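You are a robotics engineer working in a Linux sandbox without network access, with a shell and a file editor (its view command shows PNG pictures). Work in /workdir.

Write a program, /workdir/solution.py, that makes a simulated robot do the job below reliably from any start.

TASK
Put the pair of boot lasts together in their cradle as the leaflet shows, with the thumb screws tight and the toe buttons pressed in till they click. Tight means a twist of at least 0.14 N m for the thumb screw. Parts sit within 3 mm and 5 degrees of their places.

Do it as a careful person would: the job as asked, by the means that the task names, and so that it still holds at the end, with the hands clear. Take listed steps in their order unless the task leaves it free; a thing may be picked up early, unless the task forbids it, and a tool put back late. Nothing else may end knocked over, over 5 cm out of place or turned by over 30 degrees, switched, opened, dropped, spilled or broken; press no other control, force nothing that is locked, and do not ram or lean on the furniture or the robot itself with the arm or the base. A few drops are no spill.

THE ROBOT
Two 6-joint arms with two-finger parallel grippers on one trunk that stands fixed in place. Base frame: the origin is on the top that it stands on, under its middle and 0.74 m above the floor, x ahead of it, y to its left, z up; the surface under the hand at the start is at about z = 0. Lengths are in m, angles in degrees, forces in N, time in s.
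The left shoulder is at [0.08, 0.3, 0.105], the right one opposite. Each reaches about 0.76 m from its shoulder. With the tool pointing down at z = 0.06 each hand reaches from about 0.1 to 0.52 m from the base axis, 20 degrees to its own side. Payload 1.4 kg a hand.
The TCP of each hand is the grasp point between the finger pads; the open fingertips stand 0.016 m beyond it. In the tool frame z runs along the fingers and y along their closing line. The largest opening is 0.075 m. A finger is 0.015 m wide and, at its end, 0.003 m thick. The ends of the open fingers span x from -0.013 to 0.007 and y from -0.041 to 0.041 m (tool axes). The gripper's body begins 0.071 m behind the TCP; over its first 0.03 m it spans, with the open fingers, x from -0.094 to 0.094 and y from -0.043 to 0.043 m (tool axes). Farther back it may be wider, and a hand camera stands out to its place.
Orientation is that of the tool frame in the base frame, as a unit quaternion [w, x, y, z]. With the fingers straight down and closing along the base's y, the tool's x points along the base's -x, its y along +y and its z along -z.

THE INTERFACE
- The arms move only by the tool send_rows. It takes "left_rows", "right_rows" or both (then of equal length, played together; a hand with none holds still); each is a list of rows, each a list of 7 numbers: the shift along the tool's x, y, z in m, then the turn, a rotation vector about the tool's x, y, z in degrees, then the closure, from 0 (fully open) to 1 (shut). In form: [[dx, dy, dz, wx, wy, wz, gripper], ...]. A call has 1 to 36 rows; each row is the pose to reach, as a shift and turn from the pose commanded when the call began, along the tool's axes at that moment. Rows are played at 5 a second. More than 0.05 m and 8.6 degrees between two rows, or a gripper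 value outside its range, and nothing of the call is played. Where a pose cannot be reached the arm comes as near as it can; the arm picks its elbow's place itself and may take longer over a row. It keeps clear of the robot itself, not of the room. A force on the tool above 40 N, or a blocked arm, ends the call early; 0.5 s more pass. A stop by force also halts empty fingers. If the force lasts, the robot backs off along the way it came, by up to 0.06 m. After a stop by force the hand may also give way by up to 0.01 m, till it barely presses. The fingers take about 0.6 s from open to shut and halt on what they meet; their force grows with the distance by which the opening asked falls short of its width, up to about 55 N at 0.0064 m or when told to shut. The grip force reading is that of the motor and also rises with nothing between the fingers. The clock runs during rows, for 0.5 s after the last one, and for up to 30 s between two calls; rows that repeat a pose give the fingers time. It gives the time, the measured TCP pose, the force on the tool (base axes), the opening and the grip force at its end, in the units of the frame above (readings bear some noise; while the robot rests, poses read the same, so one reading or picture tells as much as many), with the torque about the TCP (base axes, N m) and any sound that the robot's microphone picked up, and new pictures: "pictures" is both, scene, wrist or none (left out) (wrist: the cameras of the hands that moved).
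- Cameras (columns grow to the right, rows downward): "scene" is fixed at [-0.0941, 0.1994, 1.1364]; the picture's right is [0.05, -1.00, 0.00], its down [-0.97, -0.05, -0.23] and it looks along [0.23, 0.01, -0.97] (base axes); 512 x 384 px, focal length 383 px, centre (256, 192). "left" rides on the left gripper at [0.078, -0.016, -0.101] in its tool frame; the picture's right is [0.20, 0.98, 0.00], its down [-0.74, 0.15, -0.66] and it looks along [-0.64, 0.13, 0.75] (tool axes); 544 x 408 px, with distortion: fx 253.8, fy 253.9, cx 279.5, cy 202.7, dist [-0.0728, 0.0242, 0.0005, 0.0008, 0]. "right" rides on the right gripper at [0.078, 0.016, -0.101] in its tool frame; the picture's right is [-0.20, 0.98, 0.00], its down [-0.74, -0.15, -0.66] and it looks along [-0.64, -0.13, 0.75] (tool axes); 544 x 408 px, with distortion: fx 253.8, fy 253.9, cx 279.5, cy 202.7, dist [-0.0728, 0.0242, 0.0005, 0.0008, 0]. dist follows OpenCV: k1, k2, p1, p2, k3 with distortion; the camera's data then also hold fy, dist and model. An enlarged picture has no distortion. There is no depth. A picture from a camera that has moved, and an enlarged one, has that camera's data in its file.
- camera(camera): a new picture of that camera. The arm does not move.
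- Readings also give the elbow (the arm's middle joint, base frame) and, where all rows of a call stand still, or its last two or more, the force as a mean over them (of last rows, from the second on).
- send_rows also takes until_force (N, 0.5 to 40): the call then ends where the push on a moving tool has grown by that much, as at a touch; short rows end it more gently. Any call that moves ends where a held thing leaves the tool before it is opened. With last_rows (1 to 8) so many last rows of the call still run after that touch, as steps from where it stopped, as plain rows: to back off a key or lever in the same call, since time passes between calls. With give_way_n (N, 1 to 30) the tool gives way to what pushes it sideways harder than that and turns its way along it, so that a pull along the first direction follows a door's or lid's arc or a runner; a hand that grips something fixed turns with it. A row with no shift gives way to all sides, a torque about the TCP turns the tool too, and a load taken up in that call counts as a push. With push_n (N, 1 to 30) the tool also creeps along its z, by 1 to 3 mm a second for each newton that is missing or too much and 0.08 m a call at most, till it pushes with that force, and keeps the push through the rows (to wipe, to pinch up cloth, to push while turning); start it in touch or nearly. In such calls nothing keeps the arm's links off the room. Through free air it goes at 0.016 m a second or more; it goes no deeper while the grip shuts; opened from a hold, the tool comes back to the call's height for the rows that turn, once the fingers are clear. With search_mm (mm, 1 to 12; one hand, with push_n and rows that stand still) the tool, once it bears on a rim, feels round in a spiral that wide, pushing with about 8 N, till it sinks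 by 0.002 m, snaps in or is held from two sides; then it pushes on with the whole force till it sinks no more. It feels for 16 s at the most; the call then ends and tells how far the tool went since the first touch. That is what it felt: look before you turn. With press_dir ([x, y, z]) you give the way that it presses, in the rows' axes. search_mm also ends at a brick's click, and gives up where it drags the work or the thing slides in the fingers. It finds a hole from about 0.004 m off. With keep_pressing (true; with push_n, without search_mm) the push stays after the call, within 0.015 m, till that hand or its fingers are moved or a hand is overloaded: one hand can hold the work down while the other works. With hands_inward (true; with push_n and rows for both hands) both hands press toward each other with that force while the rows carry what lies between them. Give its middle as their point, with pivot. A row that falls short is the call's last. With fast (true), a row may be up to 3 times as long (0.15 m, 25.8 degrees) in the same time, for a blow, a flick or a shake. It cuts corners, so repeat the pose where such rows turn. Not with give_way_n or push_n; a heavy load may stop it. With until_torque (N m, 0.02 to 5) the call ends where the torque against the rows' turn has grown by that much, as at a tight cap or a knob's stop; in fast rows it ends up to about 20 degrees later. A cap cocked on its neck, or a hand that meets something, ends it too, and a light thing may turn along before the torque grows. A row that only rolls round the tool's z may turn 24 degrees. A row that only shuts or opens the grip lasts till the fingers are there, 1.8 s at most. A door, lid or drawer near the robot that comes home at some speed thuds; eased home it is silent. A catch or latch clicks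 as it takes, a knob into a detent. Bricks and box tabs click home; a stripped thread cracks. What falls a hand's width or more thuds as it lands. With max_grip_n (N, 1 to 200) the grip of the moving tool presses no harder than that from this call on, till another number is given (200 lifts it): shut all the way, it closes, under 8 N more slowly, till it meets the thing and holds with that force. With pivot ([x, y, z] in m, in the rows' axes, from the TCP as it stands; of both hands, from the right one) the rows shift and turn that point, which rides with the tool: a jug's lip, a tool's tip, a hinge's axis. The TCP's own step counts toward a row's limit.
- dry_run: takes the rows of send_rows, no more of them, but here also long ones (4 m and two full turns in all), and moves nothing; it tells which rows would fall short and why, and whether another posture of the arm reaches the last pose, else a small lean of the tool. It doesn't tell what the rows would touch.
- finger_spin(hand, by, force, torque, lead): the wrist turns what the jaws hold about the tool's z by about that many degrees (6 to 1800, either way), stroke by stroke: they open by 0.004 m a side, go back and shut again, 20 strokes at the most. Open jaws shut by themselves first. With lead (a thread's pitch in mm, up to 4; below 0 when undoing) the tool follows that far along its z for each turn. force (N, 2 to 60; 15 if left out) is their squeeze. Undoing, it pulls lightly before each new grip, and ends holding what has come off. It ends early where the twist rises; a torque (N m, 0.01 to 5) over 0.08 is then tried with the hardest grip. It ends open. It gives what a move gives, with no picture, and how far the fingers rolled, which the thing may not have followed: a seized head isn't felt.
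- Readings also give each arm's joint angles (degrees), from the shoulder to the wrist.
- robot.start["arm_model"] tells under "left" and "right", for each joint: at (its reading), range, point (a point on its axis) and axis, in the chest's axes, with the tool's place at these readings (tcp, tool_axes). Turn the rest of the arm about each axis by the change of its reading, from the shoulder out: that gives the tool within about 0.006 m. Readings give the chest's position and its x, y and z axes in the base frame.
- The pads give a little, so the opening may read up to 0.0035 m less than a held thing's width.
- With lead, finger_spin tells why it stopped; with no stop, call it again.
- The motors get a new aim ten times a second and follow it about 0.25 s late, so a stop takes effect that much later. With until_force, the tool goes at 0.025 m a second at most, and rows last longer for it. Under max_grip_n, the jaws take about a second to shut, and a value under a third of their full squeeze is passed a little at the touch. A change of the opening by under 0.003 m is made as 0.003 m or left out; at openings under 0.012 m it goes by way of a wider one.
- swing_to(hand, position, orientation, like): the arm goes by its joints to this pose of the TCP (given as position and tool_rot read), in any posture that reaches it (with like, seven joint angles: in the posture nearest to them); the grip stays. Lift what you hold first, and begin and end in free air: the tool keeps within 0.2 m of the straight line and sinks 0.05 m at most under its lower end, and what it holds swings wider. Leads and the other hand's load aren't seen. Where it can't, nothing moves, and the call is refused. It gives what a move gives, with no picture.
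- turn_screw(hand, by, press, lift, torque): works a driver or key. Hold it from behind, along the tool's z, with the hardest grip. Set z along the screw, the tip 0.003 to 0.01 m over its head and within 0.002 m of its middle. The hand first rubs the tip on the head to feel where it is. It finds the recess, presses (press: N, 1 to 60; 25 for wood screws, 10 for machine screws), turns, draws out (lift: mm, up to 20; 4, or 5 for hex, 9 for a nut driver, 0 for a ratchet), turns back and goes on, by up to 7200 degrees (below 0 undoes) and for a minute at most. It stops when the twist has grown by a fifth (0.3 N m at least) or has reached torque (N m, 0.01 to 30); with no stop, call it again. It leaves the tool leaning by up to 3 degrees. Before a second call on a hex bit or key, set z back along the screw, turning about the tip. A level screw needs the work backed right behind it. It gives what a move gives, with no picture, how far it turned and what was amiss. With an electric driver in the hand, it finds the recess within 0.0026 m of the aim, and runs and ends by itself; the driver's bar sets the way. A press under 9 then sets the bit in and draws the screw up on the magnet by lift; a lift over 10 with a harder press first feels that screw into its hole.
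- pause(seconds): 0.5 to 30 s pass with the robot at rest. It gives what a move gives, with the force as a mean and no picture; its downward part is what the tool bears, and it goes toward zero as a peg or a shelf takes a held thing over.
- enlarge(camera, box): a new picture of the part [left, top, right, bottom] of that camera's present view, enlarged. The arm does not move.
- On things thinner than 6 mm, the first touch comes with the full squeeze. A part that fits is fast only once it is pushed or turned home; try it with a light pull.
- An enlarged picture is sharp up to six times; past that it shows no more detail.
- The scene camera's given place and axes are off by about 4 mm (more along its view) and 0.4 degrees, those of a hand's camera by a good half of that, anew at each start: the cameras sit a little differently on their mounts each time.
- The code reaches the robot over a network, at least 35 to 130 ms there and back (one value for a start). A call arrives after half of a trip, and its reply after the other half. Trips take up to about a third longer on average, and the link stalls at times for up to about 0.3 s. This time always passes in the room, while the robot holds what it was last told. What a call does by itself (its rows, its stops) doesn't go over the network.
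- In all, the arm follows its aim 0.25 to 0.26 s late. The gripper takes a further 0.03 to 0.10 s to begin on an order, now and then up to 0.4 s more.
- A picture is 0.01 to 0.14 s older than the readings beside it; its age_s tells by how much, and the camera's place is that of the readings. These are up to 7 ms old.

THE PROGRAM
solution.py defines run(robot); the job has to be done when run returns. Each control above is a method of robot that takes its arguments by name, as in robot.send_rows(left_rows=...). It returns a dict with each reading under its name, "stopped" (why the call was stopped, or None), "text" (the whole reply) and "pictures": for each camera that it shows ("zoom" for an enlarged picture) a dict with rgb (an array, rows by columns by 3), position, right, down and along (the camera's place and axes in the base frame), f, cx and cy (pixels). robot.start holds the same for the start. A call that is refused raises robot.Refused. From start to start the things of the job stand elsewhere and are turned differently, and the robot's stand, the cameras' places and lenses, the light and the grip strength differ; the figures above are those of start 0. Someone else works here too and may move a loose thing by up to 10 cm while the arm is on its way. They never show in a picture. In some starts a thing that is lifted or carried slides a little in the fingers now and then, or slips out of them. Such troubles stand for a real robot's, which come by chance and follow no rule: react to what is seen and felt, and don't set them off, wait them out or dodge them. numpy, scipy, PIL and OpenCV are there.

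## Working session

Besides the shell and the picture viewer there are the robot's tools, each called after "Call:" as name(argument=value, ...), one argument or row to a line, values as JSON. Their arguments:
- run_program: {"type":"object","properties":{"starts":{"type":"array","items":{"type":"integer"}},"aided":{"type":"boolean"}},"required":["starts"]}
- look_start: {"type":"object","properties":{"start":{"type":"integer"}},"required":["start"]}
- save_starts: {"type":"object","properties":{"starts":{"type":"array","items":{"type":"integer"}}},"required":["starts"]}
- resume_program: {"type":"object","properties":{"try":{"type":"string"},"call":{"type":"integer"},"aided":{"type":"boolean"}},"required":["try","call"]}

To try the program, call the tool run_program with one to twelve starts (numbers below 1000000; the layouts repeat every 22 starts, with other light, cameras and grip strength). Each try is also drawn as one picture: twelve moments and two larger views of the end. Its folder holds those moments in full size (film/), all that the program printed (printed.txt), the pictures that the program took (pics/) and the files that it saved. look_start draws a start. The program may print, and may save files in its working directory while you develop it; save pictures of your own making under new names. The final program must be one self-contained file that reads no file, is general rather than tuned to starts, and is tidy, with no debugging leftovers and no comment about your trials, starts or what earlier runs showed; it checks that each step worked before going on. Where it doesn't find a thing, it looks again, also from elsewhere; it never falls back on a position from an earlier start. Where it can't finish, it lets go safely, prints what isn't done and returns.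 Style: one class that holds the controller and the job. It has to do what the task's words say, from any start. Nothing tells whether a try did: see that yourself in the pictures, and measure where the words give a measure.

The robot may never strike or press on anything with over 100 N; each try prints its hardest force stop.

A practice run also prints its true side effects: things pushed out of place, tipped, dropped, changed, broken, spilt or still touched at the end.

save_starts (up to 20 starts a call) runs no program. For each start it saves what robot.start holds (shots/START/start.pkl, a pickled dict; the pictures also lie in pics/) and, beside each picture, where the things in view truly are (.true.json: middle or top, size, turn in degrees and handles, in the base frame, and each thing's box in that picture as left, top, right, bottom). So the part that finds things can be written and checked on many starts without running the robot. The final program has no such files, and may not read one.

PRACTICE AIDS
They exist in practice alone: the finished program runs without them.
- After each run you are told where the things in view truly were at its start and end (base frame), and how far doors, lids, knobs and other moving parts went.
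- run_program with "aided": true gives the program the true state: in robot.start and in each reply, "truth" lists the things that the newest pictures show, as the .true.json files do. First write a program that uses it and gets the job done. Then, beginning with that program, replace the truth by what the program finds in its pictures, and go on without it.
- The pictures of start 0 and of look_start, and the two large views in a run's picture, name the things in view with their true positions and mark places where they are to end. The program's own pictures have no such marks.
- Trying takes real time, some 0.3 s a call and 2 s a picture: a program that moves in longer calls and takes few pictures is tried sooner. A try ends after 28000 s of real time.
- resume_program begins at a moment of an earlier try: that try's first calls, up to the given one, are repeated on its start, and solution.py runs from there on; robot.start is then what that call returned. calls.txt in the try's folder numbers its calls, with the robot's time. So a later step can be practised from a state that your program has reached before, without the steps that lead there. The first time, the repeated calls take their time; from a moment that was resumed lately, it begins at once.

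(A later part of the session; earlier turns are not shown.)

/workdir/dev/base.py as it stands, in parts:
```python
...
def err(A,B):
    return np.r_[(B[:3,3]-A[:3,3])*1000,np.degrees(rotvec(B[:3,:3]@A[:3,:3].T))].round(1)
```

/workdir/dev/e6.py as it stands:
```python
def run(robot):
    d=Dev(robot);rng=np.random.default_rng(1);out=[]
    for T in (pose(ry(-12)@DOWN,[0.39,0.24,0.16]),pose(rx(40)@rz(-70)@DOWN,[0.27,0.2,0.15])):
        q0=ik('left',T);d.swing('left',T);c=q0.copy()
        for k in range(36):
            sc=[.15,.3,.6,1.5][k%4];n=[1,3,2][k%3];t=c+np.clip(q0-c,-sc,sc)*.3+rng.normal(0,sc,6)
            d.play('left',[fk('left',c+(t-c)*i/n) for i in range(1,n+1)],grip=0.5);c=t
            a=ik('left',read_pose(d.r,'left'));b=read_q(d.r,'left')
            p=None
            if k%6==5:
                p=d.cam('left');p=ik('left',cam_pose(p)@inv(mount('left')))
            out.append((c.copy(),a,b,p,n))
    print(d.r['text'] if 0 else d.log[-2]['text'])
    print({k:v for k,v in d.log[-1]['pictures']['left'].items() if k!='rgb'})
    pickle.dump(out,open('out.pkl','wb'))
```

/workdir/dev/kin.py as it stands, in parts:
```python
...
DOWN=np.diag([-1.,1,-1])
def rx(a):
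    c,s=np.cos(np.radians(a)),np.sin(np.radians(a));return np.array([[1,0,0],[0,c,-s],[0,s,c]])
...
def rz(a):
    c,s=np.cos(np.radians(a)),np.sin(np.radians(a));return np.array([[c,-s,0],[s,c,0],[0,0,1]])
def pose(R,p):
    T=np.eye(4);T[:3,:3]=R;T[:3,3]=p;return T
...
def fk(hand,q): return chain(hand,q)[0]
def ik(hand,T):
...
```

Call:
run_program(
  starts=[4,11],
  aided=true,
)

```text
start 4: the program crashed; ended at 40 s after 44 calls; force stops 0; side effects: none; picture: runs/009_start4/film.png
truly, at the start (base frame, m): left forepart middle [0.188, 0.103, 0.031], turned -37.0 degrees; left heel part middle [0.417, 0.086, 0.049], turned -177.0 degrees; left instep block middle [0.456, -0.057, 0.024], turned -178.0 degrees; steel thimble middle [0.316, 0.07, 0.021], turned -19.0 degrees; right forepart middle [0.114, 0.487, 0.031], turned 59.0 degrees; right heel part middle [0.376, 0.471, 0.049], turned -160.0 degrees; right instep block middle [0.455, 0.619, 0.024], turned 176.0 degrees; steel thimble middle [0.129, 0.611, 0.021], turned -69.0 degrees; thumb screw middle [0.405, 0.159, 0.015], turned -61.0 degrees; red toe button middle [0.217, -0.11, 0.007], turned 79.0 degrees; thumb screw middle [0.305, 0.559, 0.007], turned 57.0 degrees; blue toe button middle [0.307, 0.416, 0.01], turned -147.0 degrees; brass size insert middle [0.385, -0.235, 0.008], turned -90.0 degrees; thumb nut middle [0.468, -0.218, 0.027], turned 90.0 degrees; black tread block middle [0.301, -0.235, 0.01], turned -97.0 degrees; guide pin middle [0.468, -0.158, 0.027], turned 90.0 degrees
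truly, at the end (base frame, m): left forepart middle [0.188, 0.103, 0.031], turned -37.0 degrees; left heel part middle [0.417, 0.086, 0.049], turned -177.0 degrees; left instep block middle [0.456, -0.057, 0.024], turned -178.0 degrees; steel thimble middle [0.316, 0.07, 0.021], turned -19.0 degrees; right forepart middle [0.114, 0.487, 0.031], turned 59.0 degrees; right heel part middle [0.376, 0.471, 0.049], turned -160.0 degrees; right instep block middle [0.455, 0.619, 0.024], turned 176.0 degrees; steel thimble middle [0.129, 0.611, 0.021], turned -69.0 degrees; thumb screw middle [0.405, 0.159, 0.015], turned -61.0 degrees; red toe button middle [0.217, -0.11, 0.007], turned 79.0 degrees; thumb screw middle [0.305, 0.559, 0.007], turned 57.0 degrees; blue toe button middle [0.307, 0.416, 0.01], turned -147.0 degrees; brass size insert middle [0.385, -0.235, 0.008], turned -90.0 degrees; thumb nut middle [0.468, -0.218, 0.027], turned 90.0 degrees; black tread block middle [0.301, -0.235, 0.01], turned -97.0 degrees; guide pin middle [0.468, -0.158, 0.027], turned 90.0 degrees
Traceback (most recent call last):
  File "solution.py", line 105, in run
    q0=ik('left',T);d.swing('left',T);c=q0.copy()
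                    ~~~~~~~^^^^^^^^^^
  File "solution.py", line 65, in swing
    r=s.robot.swing_to(hand=hand,position=[float(x) for x in T[:3,3]],orientation=quat(T[:3,:3]),like=like)
Refused: it found no way there; nothing moved

start 11: the program crashed; ended at 37 s after 44 calls; force stops 0; side effects: none; picture: runs/009_start11/film.png
truly, at the start (base frame, m): left forepart middle [0.252, 0.08, 0.031], turned -177.0 degrees; left heel part middle [0.417, 0.086, 0.049], turned -177.0 degrees; left instep block middle [0.467, -0.043, 0.024], turned -173.0 degrees; steel thimble middle [0.341, 0.235, 0.026], turned -139.0 degrees; right forepart middle [0.067, 0.556, 0.031], turned -45.0 degrees; right heel part middle [0.307, 0.453, 0.049], turned -178.0 degrees; right instep block middle [0.413, 0.558, 0.024], turned -173.0 degrees; steel thimble middle [0.184, 0.479, 0.021], turned 153.0 degrees; thumb screw middle [0.074, 0.135, 0.007], turned 164.0 degrees; red toe button middle [0.374, 0.15, 0.007], turned -43.0 degrees; thumb screw middle [0.442, 0.639, 0.008], turned -19.0 degrees; blue toe button middle [0.306, 0.36, 0.012], turned 113.0 degrees; brass size insert middle [0.385, -0.235, 0.008], turned -90.0 degrees; thumb nut middle [0.468, -0.218, 0.027], turned 90.0 degrees; black tread block middle [0.301, -0.235, 0.01], turned -97.0 degrees; guide pin middle [0.468, -0.158, 0.027], turned 90.0 degrees
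truly, at the end (base frame, m): left forepart middle [0.252, 0.08, 0.031], turned -177.0 degrees; left heel part middle [0.417, 0.086, 0.049], turned -177.0 degrees; left instep block middle [0.467, -0.043, 0.024], turned -173.0 degrees; steel thimble middle [0.341, 0.235, 0.026], turned -139.0 degrees; right forepart middle [0.067, 0.556, 0.031], turned -45.0 degrees; right heel part middle [0.307, 0.453, 0.049], turned -178.0 degrees; right instep block middle [0.413, 0.558, 0.024], turned -173.0 degrees; steel thimble middle [0.184, 0.479, 0.021], turned 153.0 degrees; thumb screw middle [0.074, 0.135, 0.007], turned 164.0 degrees; thumb screw middle [0.442, 0.639, 0.008], turned -19.0 degrees; brass size insert middle [0.385, -0.235, 0.008], turned -90.0 degrees; thumb nut middle [0.468, -0.218, 0.027], turned 90.0 degrees; black tread block middle [0.301, -0.235, 0.01], turned -97.0 degrees; guide pin middle [0.468, -0.158, 0.027], turned 90.0 degrees; black tread block middle [0.386, -0.151, 0.01], turned -101.0 degrees; blue mould frame middle [0.418, -0.45, 0.016], turned -90.0 degrees
Traceback (most recent call last):
  File "solution.py", line 105, in run
    q0=ik('left',T);d.swing('left',T);c=q0.copy()
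                    ~~~~~~~^^^^^^^^^^
  File "solution.py", line 65, in swing
    r=s.robot.swing_to(hand=hand,position=[float(x) for x in T[:3,3]],orientation=quat(T[:3,:3]),like=like)
Refused: it found no way there; nothing moved
```

```bash
cd /workdir/dev; python3 -c "
from kin import *
print(ik('left',pose(rx(40)@rz(-70)@DOWN,[0.27,0.2,0.15])))
print(fk('left',[10,5,90,75,125,60])[:3,3])"
sed -i "s/pose(rx(40)@rz(-70)@DOWN,\[0.27,0.2,0.15\])/fk('left',[10,5,90,75,125,60])/" e6.py; cat kin.py base.py e6.py > ../solution.py
```

```text
[ 46.6704  21.5443  90.554   99.3006 116.1726 -15.8531]
[0.3774 0.3092 0.174 ]
```

Call:
run_program(
  starts=[11],
  aided=true,
)

```text
start 11: the program ran to its end; ended at 74 s after 86 calls; force stops 0; side effects: none; picture: runs/010_start11/film.png
truly, at the start (base frame, m): left forepart middle [0.252, 0.08, 0.031], turned -177.0 degrees; left heel part middle [0.417, 0.086, 0.049], turned -177.0 degrees; left instep block middle [0.467, -0.043, 0.024], turned -173.0 degrees; steel thimble middle [0.341, 0.235, 0.026], turned -139.0 degrees; right forepart middle [0.067, 0.556, 0.031], turned -45.0 degrees; right heel part middle [0.307, 0.453, 0.049], turned -178.0 degrees; right instep block middle [0.413, 0.558, 0.024], turned -173.0 degrees; steel thimble middle [0.184, 0.479, 0.021], turned 153.0 degrees; thumb screw middle [0.074, 0.135, 0.007], turned 164.0 degrees; red toe button middle [0.374, 0.15, 0.007], turned -43.0 degrees; thumb screw middle [0.442, 0.639, 0.008], turned -19.0 degrees; blue toe button middle [0.306, 0.36, 0.012], turned 113.0 degrees; brass size insert middle [0.385, -0.235, 0.008], turned -90.0 degrees; thumb nut middle [0.468, -0.218, 0.027], turned 90.0 degrees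; black tread block middle [0.301, -0.235, 0.01], turned -97.0 degrees; guide pin middle [0.468, -0.158, 0.027], turned 90.0 degrees
truly, at the end (base frame, m): left forepart middle [0.252, 0.08, 0.031], turned -177.0 degrees; left heel part middle [0.417, 0.086, 0.049], turned -177.0 degrees; left instep block middle [0.467, -0.043, 0.024], turned -173.0 degrees; steel thimble middle [0.341, 0.235, 0.026], turned -139.0 degrees; right forepart middle [0.067, 0.556, 0.031], turned -45.0 degrees; right heel part middle [0.307, 0.453, 0.049], turned -178.0 degrees; right instep block middle [0.413, 0.558, 0.024], turned -173.0 degrees; steel thimble middle [0.184, 0.479, 0.021], turned 153.0 degrees; thumb screw middle [0.074, 0.135, 0.007], turned 164.0 degrees; thumb screw middle [0.442, 0.639, 0.008], turned -19.0 degrees; brass size insert middle [0.385, -0.235, 0.008], turned -90.0 degrees; thumb nut middle [0.468, -0.218, 0.027], turned 90.0 degrees; black tread block middle [0.301, -0.235, 0.01], turned -97.0 degrees; guide pin middle [0.468, -0.158, 0.027], turned 90.0 degrees; black tread block middle [0.386, -0.151, 0.01], turned -101.0 degrees; blue mould frame middle [0.418, -0.45, 0.016], turned -90.0 degrees
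time: 73.5
left_position: [0.3859, 0.3109, 0.1762]
left_tool_rot: [0.247, -0.409, 0.85, 0.223]
left_wrist_force: [1.6, 0.4, 0.9]
left_wrist_torque: [0.0, 0.06, -0.01]
left_opening: 0.038
left_grip_force: 0.0
left_joint angles: [10.9, 7.6, 0.0, 87.4, 76.1, 128.0, 59.2]
left_elbow: [0.114, 0.2902, 0.3671]
right_position: [0.3967, -0.2962, 0.1184]
right_tool_rot: [-0.019, -0.001, 1.0, 0.002]
right_wrist_force: [-0.5, -0.1, 0.1]
right_wrist_torque: [-0.01, 0.02, -0.01]
right_opening: 0.0749
right_grip_force: 0.0
right_joint angles: [0.4, 26.6, 0.0, 73.5, 82.1, 89.7, 0.4]
right_elbow: [0.1978, -0.299, 0.341]
left joints allow a turn about the tool's z of: [190.0, -50.0]
chest position: [0.0001, 0.0002, 0.1049]
chest axes: [[1.0, 0.0, 0.0], [0.0, 1.0, 0.0], [0.0, 0.0, 1.0]]
{'position': array([0.3322, 0.1983, 0.2042]), 'right': array([-0.8983,  0.4364,  0.0518]), 'down': array([0.1238, 0.138 , 0.9827]), 'along': array([ 0.4217,  0.8891, -0.1781]), 'f': 253.8, 'cx': 279.5, 'cy': 202.7, 'fy': 253.9, 'dist': array([-0.0728,  0.0242,  0.0005,  0.0008,  0.    ]), 'model': 'radial', 'age_s': 0.044}
```

```bash
cd /workdir/dev; cat > t.py <<'E'
from kin import *
import glob
from scipy.optimize import least_squares
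for f in sorted(glob.glob('/workdir/runs/010*/out.pkl')):
  O=pickle.load(open(f,'rb'))
  for S in (O[:36],O[36:]):
    C=np.array([o[0] for o in S]);A=np.array([o[1] for o in S]);B=np.array([o[2] for o in S])
    print('pose-joints',(A-B).std(0),(A-B).mean(0),'pic-joints',np.array([o[3]-o[2] for o in S if o[3] is not None]).std(0))
    Q=(A+B)/2
    for j in range(6):
        def sim(x):return np.clip(Q[:-1,j],C[1:,j]-x[0]-x[1],C[1:,j]-x[0]+x[1])-Q[1:,j]
        r=least_squares(sim,[0,.2]);print(j,r.x.round(2),r.fun.std().round(3),abs(r.fun).max().round(2))
    for j in(1,2):print(np.c_[np.diff(C[:,j]),np.diff(Q[:,j]),(C-Q)[1:,j]][:18].T.round(2))
E
python3 t.py
```

```text
pose-joints [0.0359 0.0568 0.0718 0.0684 0.0563 0.0594] [-0.0058  0.0041 -0.0004  0.0046 -0.0104  0.0093] pic-joints [0.0474 0.0323 0.0121 0.0319 0.0307 0.0397]
0 [-0.02  0.1 ] 0.112 0.34
1 [-0.04  0.31] 0.167 0.49
2 [-0.06  0.25] 0.253 0.6
3 [-0.05  0.34] 0.199 0.47
4 [-0.03  0.18] 0.101 0.22
5 [-0.06  0.13] 0.117 0.39
[[ 0.14 -0.18 -0.41 -0.24 -0.24 -0.81 -0.97  0.18 -0.23  0.34  1.59  0.16 -0.04  0.58  0.39 -0.04  0.11 -0.2 ]
 [-0.03 -0.02 -0.01 -0.03 -0.84 -0.42 -0.95 -0.07  0.04 -0.15  1.26 -0.03  0.19  0.59  0.63 -0.05  0.02  0.04]
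 [ 0.17  0.02 -0.38 -0.6  -0.   -0.4  -0.42 -0.17 -0.44  0.05  0.38  0.57  0.34  0.33  0.08  0.09  0.19 -0.05]]
[[ 0.09 -0.33  0.07  0.01 -0.08  0.16 -0.14  0.09  0.3  -0.66 -2.34  0.08  0.32 -0.2   0.31 -0.17  0.46 -0.23]
 [ 0.36 -0.07 -0.52 -0.1   0.28 -0.1   0.05  0.07 -0.03 -0.17 -2.25  0.03  0.27 -0.07 -0.15 -0.02  0.68 -0.14]
 [-0.24 -0.5   0.08  0.19 -0.17  0.08 -0.1  -0.08  0.25 -0.24 -0.32 -0.27 -0.22 -0.35  0.11 -0.04 -0.27 -0.36]]
pose-joints [0.0477 0.0563 0.0712 0.0712 0.0663 0.0806] [-0.0051  0.0099 -0.0266  0.0053 -0.0056 -0.0027] pic-joints [0.0184 0.0299 0.04   0.0573 0.0404 0.0236]
0 [0.07 0.15] 0.106 0.22
1 [0.06 0.26] 0.126 0.31
2 [-0.07  0.12] 0.22 0.66
3 [0.06 0.13] 0.194 0.52
4 [0.06 0.2 ] 0.096 0.24
5 [0.08 0.14] 0.172 0.53
[[-0.03 -0.43  0.54 -0.04  0.18 -0.5  -0.25 -0.16  0.19  0.14  0.85 -0.08 -0.01 -0.2  -0.05 -0.15  0.43 -0.74]
 [-0.19 -0.56  0.18  0.21  0.06 -0.15 -0.15  0.04 -0.24  0.25  0.39  0.15  0.06  0.19 -0.13  0.05  0.01 -0.59]
 [-0.13  0.01  0.36  0.11  0.24 -0.12 -0.22 -0.42  0.01 -0.11  0.34  0.12  0.05 -0.34 -0.26 -0.47 -0.04 -0.2 ]]
[[-0.18  0.29 -2.13  0.08 -0.02  0.59 -0.86  0.05 -0.65 -0.89 -0.91 -0.09 -0.14 -0.11  0.94 -0.01  0.07 -0.37]
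 [ 0.09  0.51 -1.75 -0.35 -0.07  0.1  -0.36 -0.27 -0.09 -1.35 -0.4  -0.41 -0.11 -0.36  1.03 -0.13  0.01 -0.04]
 [-0.04 -0.26 -0.64 -0.21 -0.15  0.33 -0.17  0.15 -0.41  0.06 -0.46 -0.13 -0.16  0.09 -0.    0.11  0.17 -0.17]]
```

```bash
cd /workdir/dev; cat > t.py <<'E'
from kin import *
import glob
O=pickle.load(open('/workdir/runs/010_start11/out.pkl','rb'))
for S in (O[:36],O[36:]):
    C=np.array([o[0] for o in S]);Q=np.array([o[1]+o[2] for o in S])/2
    print(np.corrcoef((C-Q).T).round(1));print((C-Q).std(0))
    E=np.array([err(fk('left',c),fk('left',q)) for c,q in zip(C,Q)]);print(E.std(0),E.mean(0))
    for k in range(1,15):print(S[k][4],(C[k]-C[k-1]).round(2),(Q[k]-Q[k-1]).round(2),err(fk('left',C[k-1]),fk('left',C[k]))[:3],err(fk('left',Q[k-1]),fk('left',Q[k]))[:3],E[k])
E
python3 t.py
```

```text
[[ 1.   0.1 -0.1  0.1  0.5 -0. ]
 [ 0.1  1.  -0.6  0.5  0.3  0.1]
 [-0.1 -0.6  1.  -0.7 -0.2 -0.1]
 [ 0.1  0.5 -0.7  1.   0.1  0.1]
 [ 0.5  0.3 -0.2  0.1  1.   0.3]
 [-0.   0.1 -0.1  0.1  0.3  1. ]]
[0.1407 0.302  0.2955 0.3037 0.1832 0.1682]Traceback (most recent call last):
  File "/workdir/dev/t.py", line 7, in <module>
    E=np.array([err(fk('left',c),fk('left',q)) for c,q in zip(C,Q)]);print(E.std(0),E.mean(0))
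                ^^^
NameError: name 'err' is not defined
```

```bash
cd /workdir/dev; sed -i '1a def err(A,B): return np.r_[(B[:3,3]-A[:3,3])*1000,np.degrees(rotvec(B[:3,:3]@A[:3,:3].T))].round(1)' t.py; python3 t.py
```

```text
[[ 1.   0.1 -0.1  0.1  0.5 -0. ]
 [ 0.1  1.  -0.6  0.5  0.3  0.1]
 [-0.1 -0.6  1.  -0.7 -0.2 -0.1]
 [ 0.1  0.5 -0.7  1.   0.1  0.1]
 [ 0.5  0.3 -0.2  0.1  1.   0.3]
 [-0.   0.1 -0.1  0.1  0.3  1. ]]
[0.1407 0.302  0.2955 0.3037 0.1832 0.1682]
[0.93   0.7031 1.4061 0.1878 0.337  0.2144] [ 0.0056 -0.1194 -0.7306  0.0167  0.0583  0.0111]
3 [-0.18  0.14  0.09  0.15 -0.03  0.14] [-0.17 -0.03  0.36 -0.28  0.01  0.31] [-0.7  1.  -1.2] [ 0.1  0.8 -1.4] [-0.1 -0.6 -0.1 -0.3 -0.1 -0.1]
2 [-0.4  -0.18 -0.33  0.37 -0.01 -0.24] [-0.61 -0.02 -0.07  0.19 -0.06 -0.39] [-0.2  2.6  2.4] [0.  3.7 0.4] [ 0.   0.5 -2.1 -0.3  0.1 -0.1]
1 [-1.01 -0.41  0.07 -0.51  1.91  1.52] [-0.59 -0.01 -0.52  0.12  2.19  1.65] [ 3.3 10.   2. ] [2.9 8.2 2.3] [-0.4 -1.2 -1.8  0.1  0.5 -0.3]
3 [-0.36 -0.24  0.01 -0.02 -0.01 -0.01] [-0.39 -0.03 -0.1  -0.01 -0.07 -0.07] [0.1 2.1 1.3] [0.6 2.1 0.6] [ 0.1 -1.2 -2.5  0.   0.6 -0.3]
2 [ 0.73 -0.24 -0.08  0.67  0.1   0.11] [ 0.49 -0.84  0.28 -0.08  0.05  0.31] [-3.4 -3.6  1.6] [-1.8 -2.7  3.4] [ 1.6 -0.4 -0.7 -0.2 -0.3  0.1]
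1 [-0.13 -0.81  0.16 -0.08 -0.92 -0.59] [ 0.   -0.42 -0.1   0.53 -0.5  -0.34] [-1.4 -1.3  3.7] [-2.6 -0.8  2.6] [ 0.5  0.1 -1.8  0.2  0.3  0.3]
3 [ 0.28 -0.97 -0.14  0.02 -0.3  -1.06] [ 0.3  -0.95  0.05 -0.06 -0.34 -1.03] [-1.2 -1.6  5.9] [-1.4 -1.8  5. ] [ 0.2 -0.2 -2.7  0.2  0.5  0.3]
2 [ 0.13  0.18  0.09 -0.17  0.06 -0.06] [ 0.16 -0.07  0.07 -0.16 -0.04  0.06] [ 0.5 -0.6 -1.3] [ 0.2 -1.1  0.1] [-0.1 -0.7 -1.3  0.   0.2  0.4]
1 [ 0.35 -0.23  0.3  -0.08 -0.46 -0.06] [ 0.13  0.04 -0.03  0.02 -0.49 -0.43] [-1.5 -3.2 -0.1] [-0.3 -1.9 -0.1] [ 1.1  0.6 -1.3  0.1  0.3  0.2]
3 [ 0.19  0.34 -0.66 -0.72 -0.02 -0.23] [ 0.1  -0.15 -0.17 -0.62 -0.15 -0.23] [ 5.4 -1.9  1.4] [ 2.8 -1.3  1.8] [-1.5  1.3 -0.9 -0.   0.4  0.3]
2 [ 0.46  1.59 -2.34  0.55  1.7  -0.33] [ 0.59  1.26 -2.25  0.29  1.47 -0.26] [7.6 1.2 1.9] [ 7.7 -0.4  3.5] [-1.3 -0.3  0.7 -0.3 -0.1  0.1]
1 [-0.16  0.16  0.08  0.13 -0.1  -0.18] [-0.15 -0.03  0.03 -0.06 -0.03 -0.2 ] [-0.5  0.9 -1.3] [0.3 0.9 0. ] [-0.6 -0.2  2.  -0.3 -0.5  0.1]
3 [-0.02 -0.04  0.32  0.02 -0.58 -0.27] [ 0.05  0.19  0.27  0.03 -0.15 -0.26] [-1.4 -1.1 -1.3] [-0.9 -0.4 -2.3] [ 0.   0.5  1.   0.1 -0.4  0.2]
2 [ 0.55  0.58 -0.2  -0.05  0.09  0.46] [ 0.51  0.59 -0.07 -0.03  0.02  0.41] [ 1.  -3.6 -2.3] [ 0.6 -3.5 -3. ] [-0.4  0.6  0.3  0.1 -0.2  0.2]
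[[ 1.  -0.2 -0.1  0.4  0.1  0.3]
 [-0.2  1.  -0.5  0.1 -0.1  0.1]
 [-0.1 -0.5  1.  -0.6  0.1  0.1]
 [ 0.4  0.1 -0.6  1.  -0.3  0.1]
 [ 0.1 -0.1  0.1 -0.3  1.   0.3]
 [ 0.3  0.1  0.1  0.1  0.3  1. ]]
[0.1657 0.2405 0.2507 0.2206 0.1972 0.2067]
[0.9261 1.0065 1.2093 0.171  0.2303 0.2041] [ 0.0806 -0.0833 -0.225  -0.0722  0.0028 -0.0333]
3 [-0.08 -0.03 -0.18 -0.16 -0.37  0.12] [-0.12 -0.19  0.09 -0.23 -0.35 -0.06] [ 1.2 -0.8  0.7] [ 0.2 -0.3  0.2] [ 0.2  0.4 -0.8  0.1  0.2 -0.2]
2 [-0.64 -0.43  0.29  0.29 -0.12 -1.28] [-0.46 -0.56  0.51 -0.07 -0.08 -0.88] [-3.6  4.2  0.7] [-2.7  3.1  0.5] [ 1.  -0.7 -1.  -0.  -0.2 -0. ]
1 [ 0.87  0.54 -2.13  1.11 -0.89 -1.38] [ 0.42  0.18 -1.75  0.97 -0.64 -1.43] [ 2.2 -7.2  6.1] [ 1.1 -3.8  6.4] [-0.1  2.7 -0.6  0.2 -0.4  0.4]
3 [-0.01 -0.04  0.08 -0.29  0.32 -0.05] [-0.03  0.21 -0.35  0.12 -0.01 -0.09] [0.9 0.8 0.3] [0.9 0.1 0.5] [-0.1  1.9 -0.4 -0.1 -0.1  0.3]
2 [-0.48  0.18 -0.02  0.01 -0.01  0.07] [-0.18  0.06 -0.07  0.08  0.02  0.01] [ 0.2  2.6 -0.9] [-0.   1.1  0.1] [-0.4  0.4  0.5 -0.  -0.2  0. ]
1 [ 0.27 -0.5   0.59 -0.46 -0.34  0.23] [ 0.05 -0.15  0.1  -0.49 -0.29 -0.09] [-0.6 -2.4 -0.4] [ 1.3 -1.3  0.2] [ 1.5  1.6  1.1  0.1 -0.2 -0. ]
3 [ 0.71 -0.25 -0.86  0.78 -2.2  -1.1 ] [ 0.8  -0.15 -0.36  0.75 -2.19 -0.43] [-2.  -9.4  2.9] [ -2.9 -10.    0. ] [ 0.6  1.  -1.8 -0.   0.1  0.4]
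2 [-0.04 -0.16  0.05 -0.05  0.18 -0.09] [ 0.02  0.04 -0.27  0.18  0.03 -0.  ] [-0.2  0.8  0.8] [ 0.2 -0.   1. ] [ 1.   0.2 -1.6 -0.1  0.2  0.4]
1 [-0.28  0.19 -0.65  0.84 -0.12 -0.13] [ 0.02 -0.24 -0.09  0.55  0.06 -0.31] [-1.2  1.5  1.6] [-2.4  0.6  1.5] [-0.3 -0.6 -1.8  0.   0.1  0. ]
3 [ 0.44  0.14 -0.89  0.2   0.69 -0.09] [-0.05  0.25 -1.35  0.42  0.29 -0.74] [ 2.3 -0.8  4.1] [2.5 0.9 5.3] [-0.   1.1 -0.6 -0.2  0.3 -0.1]
2 [-0.63  0.85 -0.91  0.21  0.75 -0.56] [-0.25  0.39 -0.4   0.06  0.8  -0.28] [3.1 5.3 0.7] [1.6 3.5 0.7] [-1.5 -0.7 -0.6 -0.2  0.1 -0.3]
1 [-0.23 -0.08 -0.09  0.11  0.07  0.16] [-0.3   0.15 -0.41  0.24  0.03  0.15] [-0.2  1.4  0.8] [0.6 1.6 1.1] [-0.7 -0.6 -0.3 -0.3  0.1 -0.2]
3 [ 0.09 -0.01 -0.14  0.11  0.63 -0.  ] [ 0.22  0.06 -0.11  0.    0.66  0.05] [0.1 1.2 1.3] [0.6 0.5 0.9] [-0.2 -1.3 -0.8 -0.2  0.1 -0.3]
2 [-0.33 -0.2  -0.11 -0.6   0.26  0.01] [-0.2   0.19 -0.36 -0.27  0.37  0.25] [2.4 2.2 2.1] [2.7 1.6 1.2] [ 0.  -1.9 -1.7 -0.1  0.4 -0.2]
```

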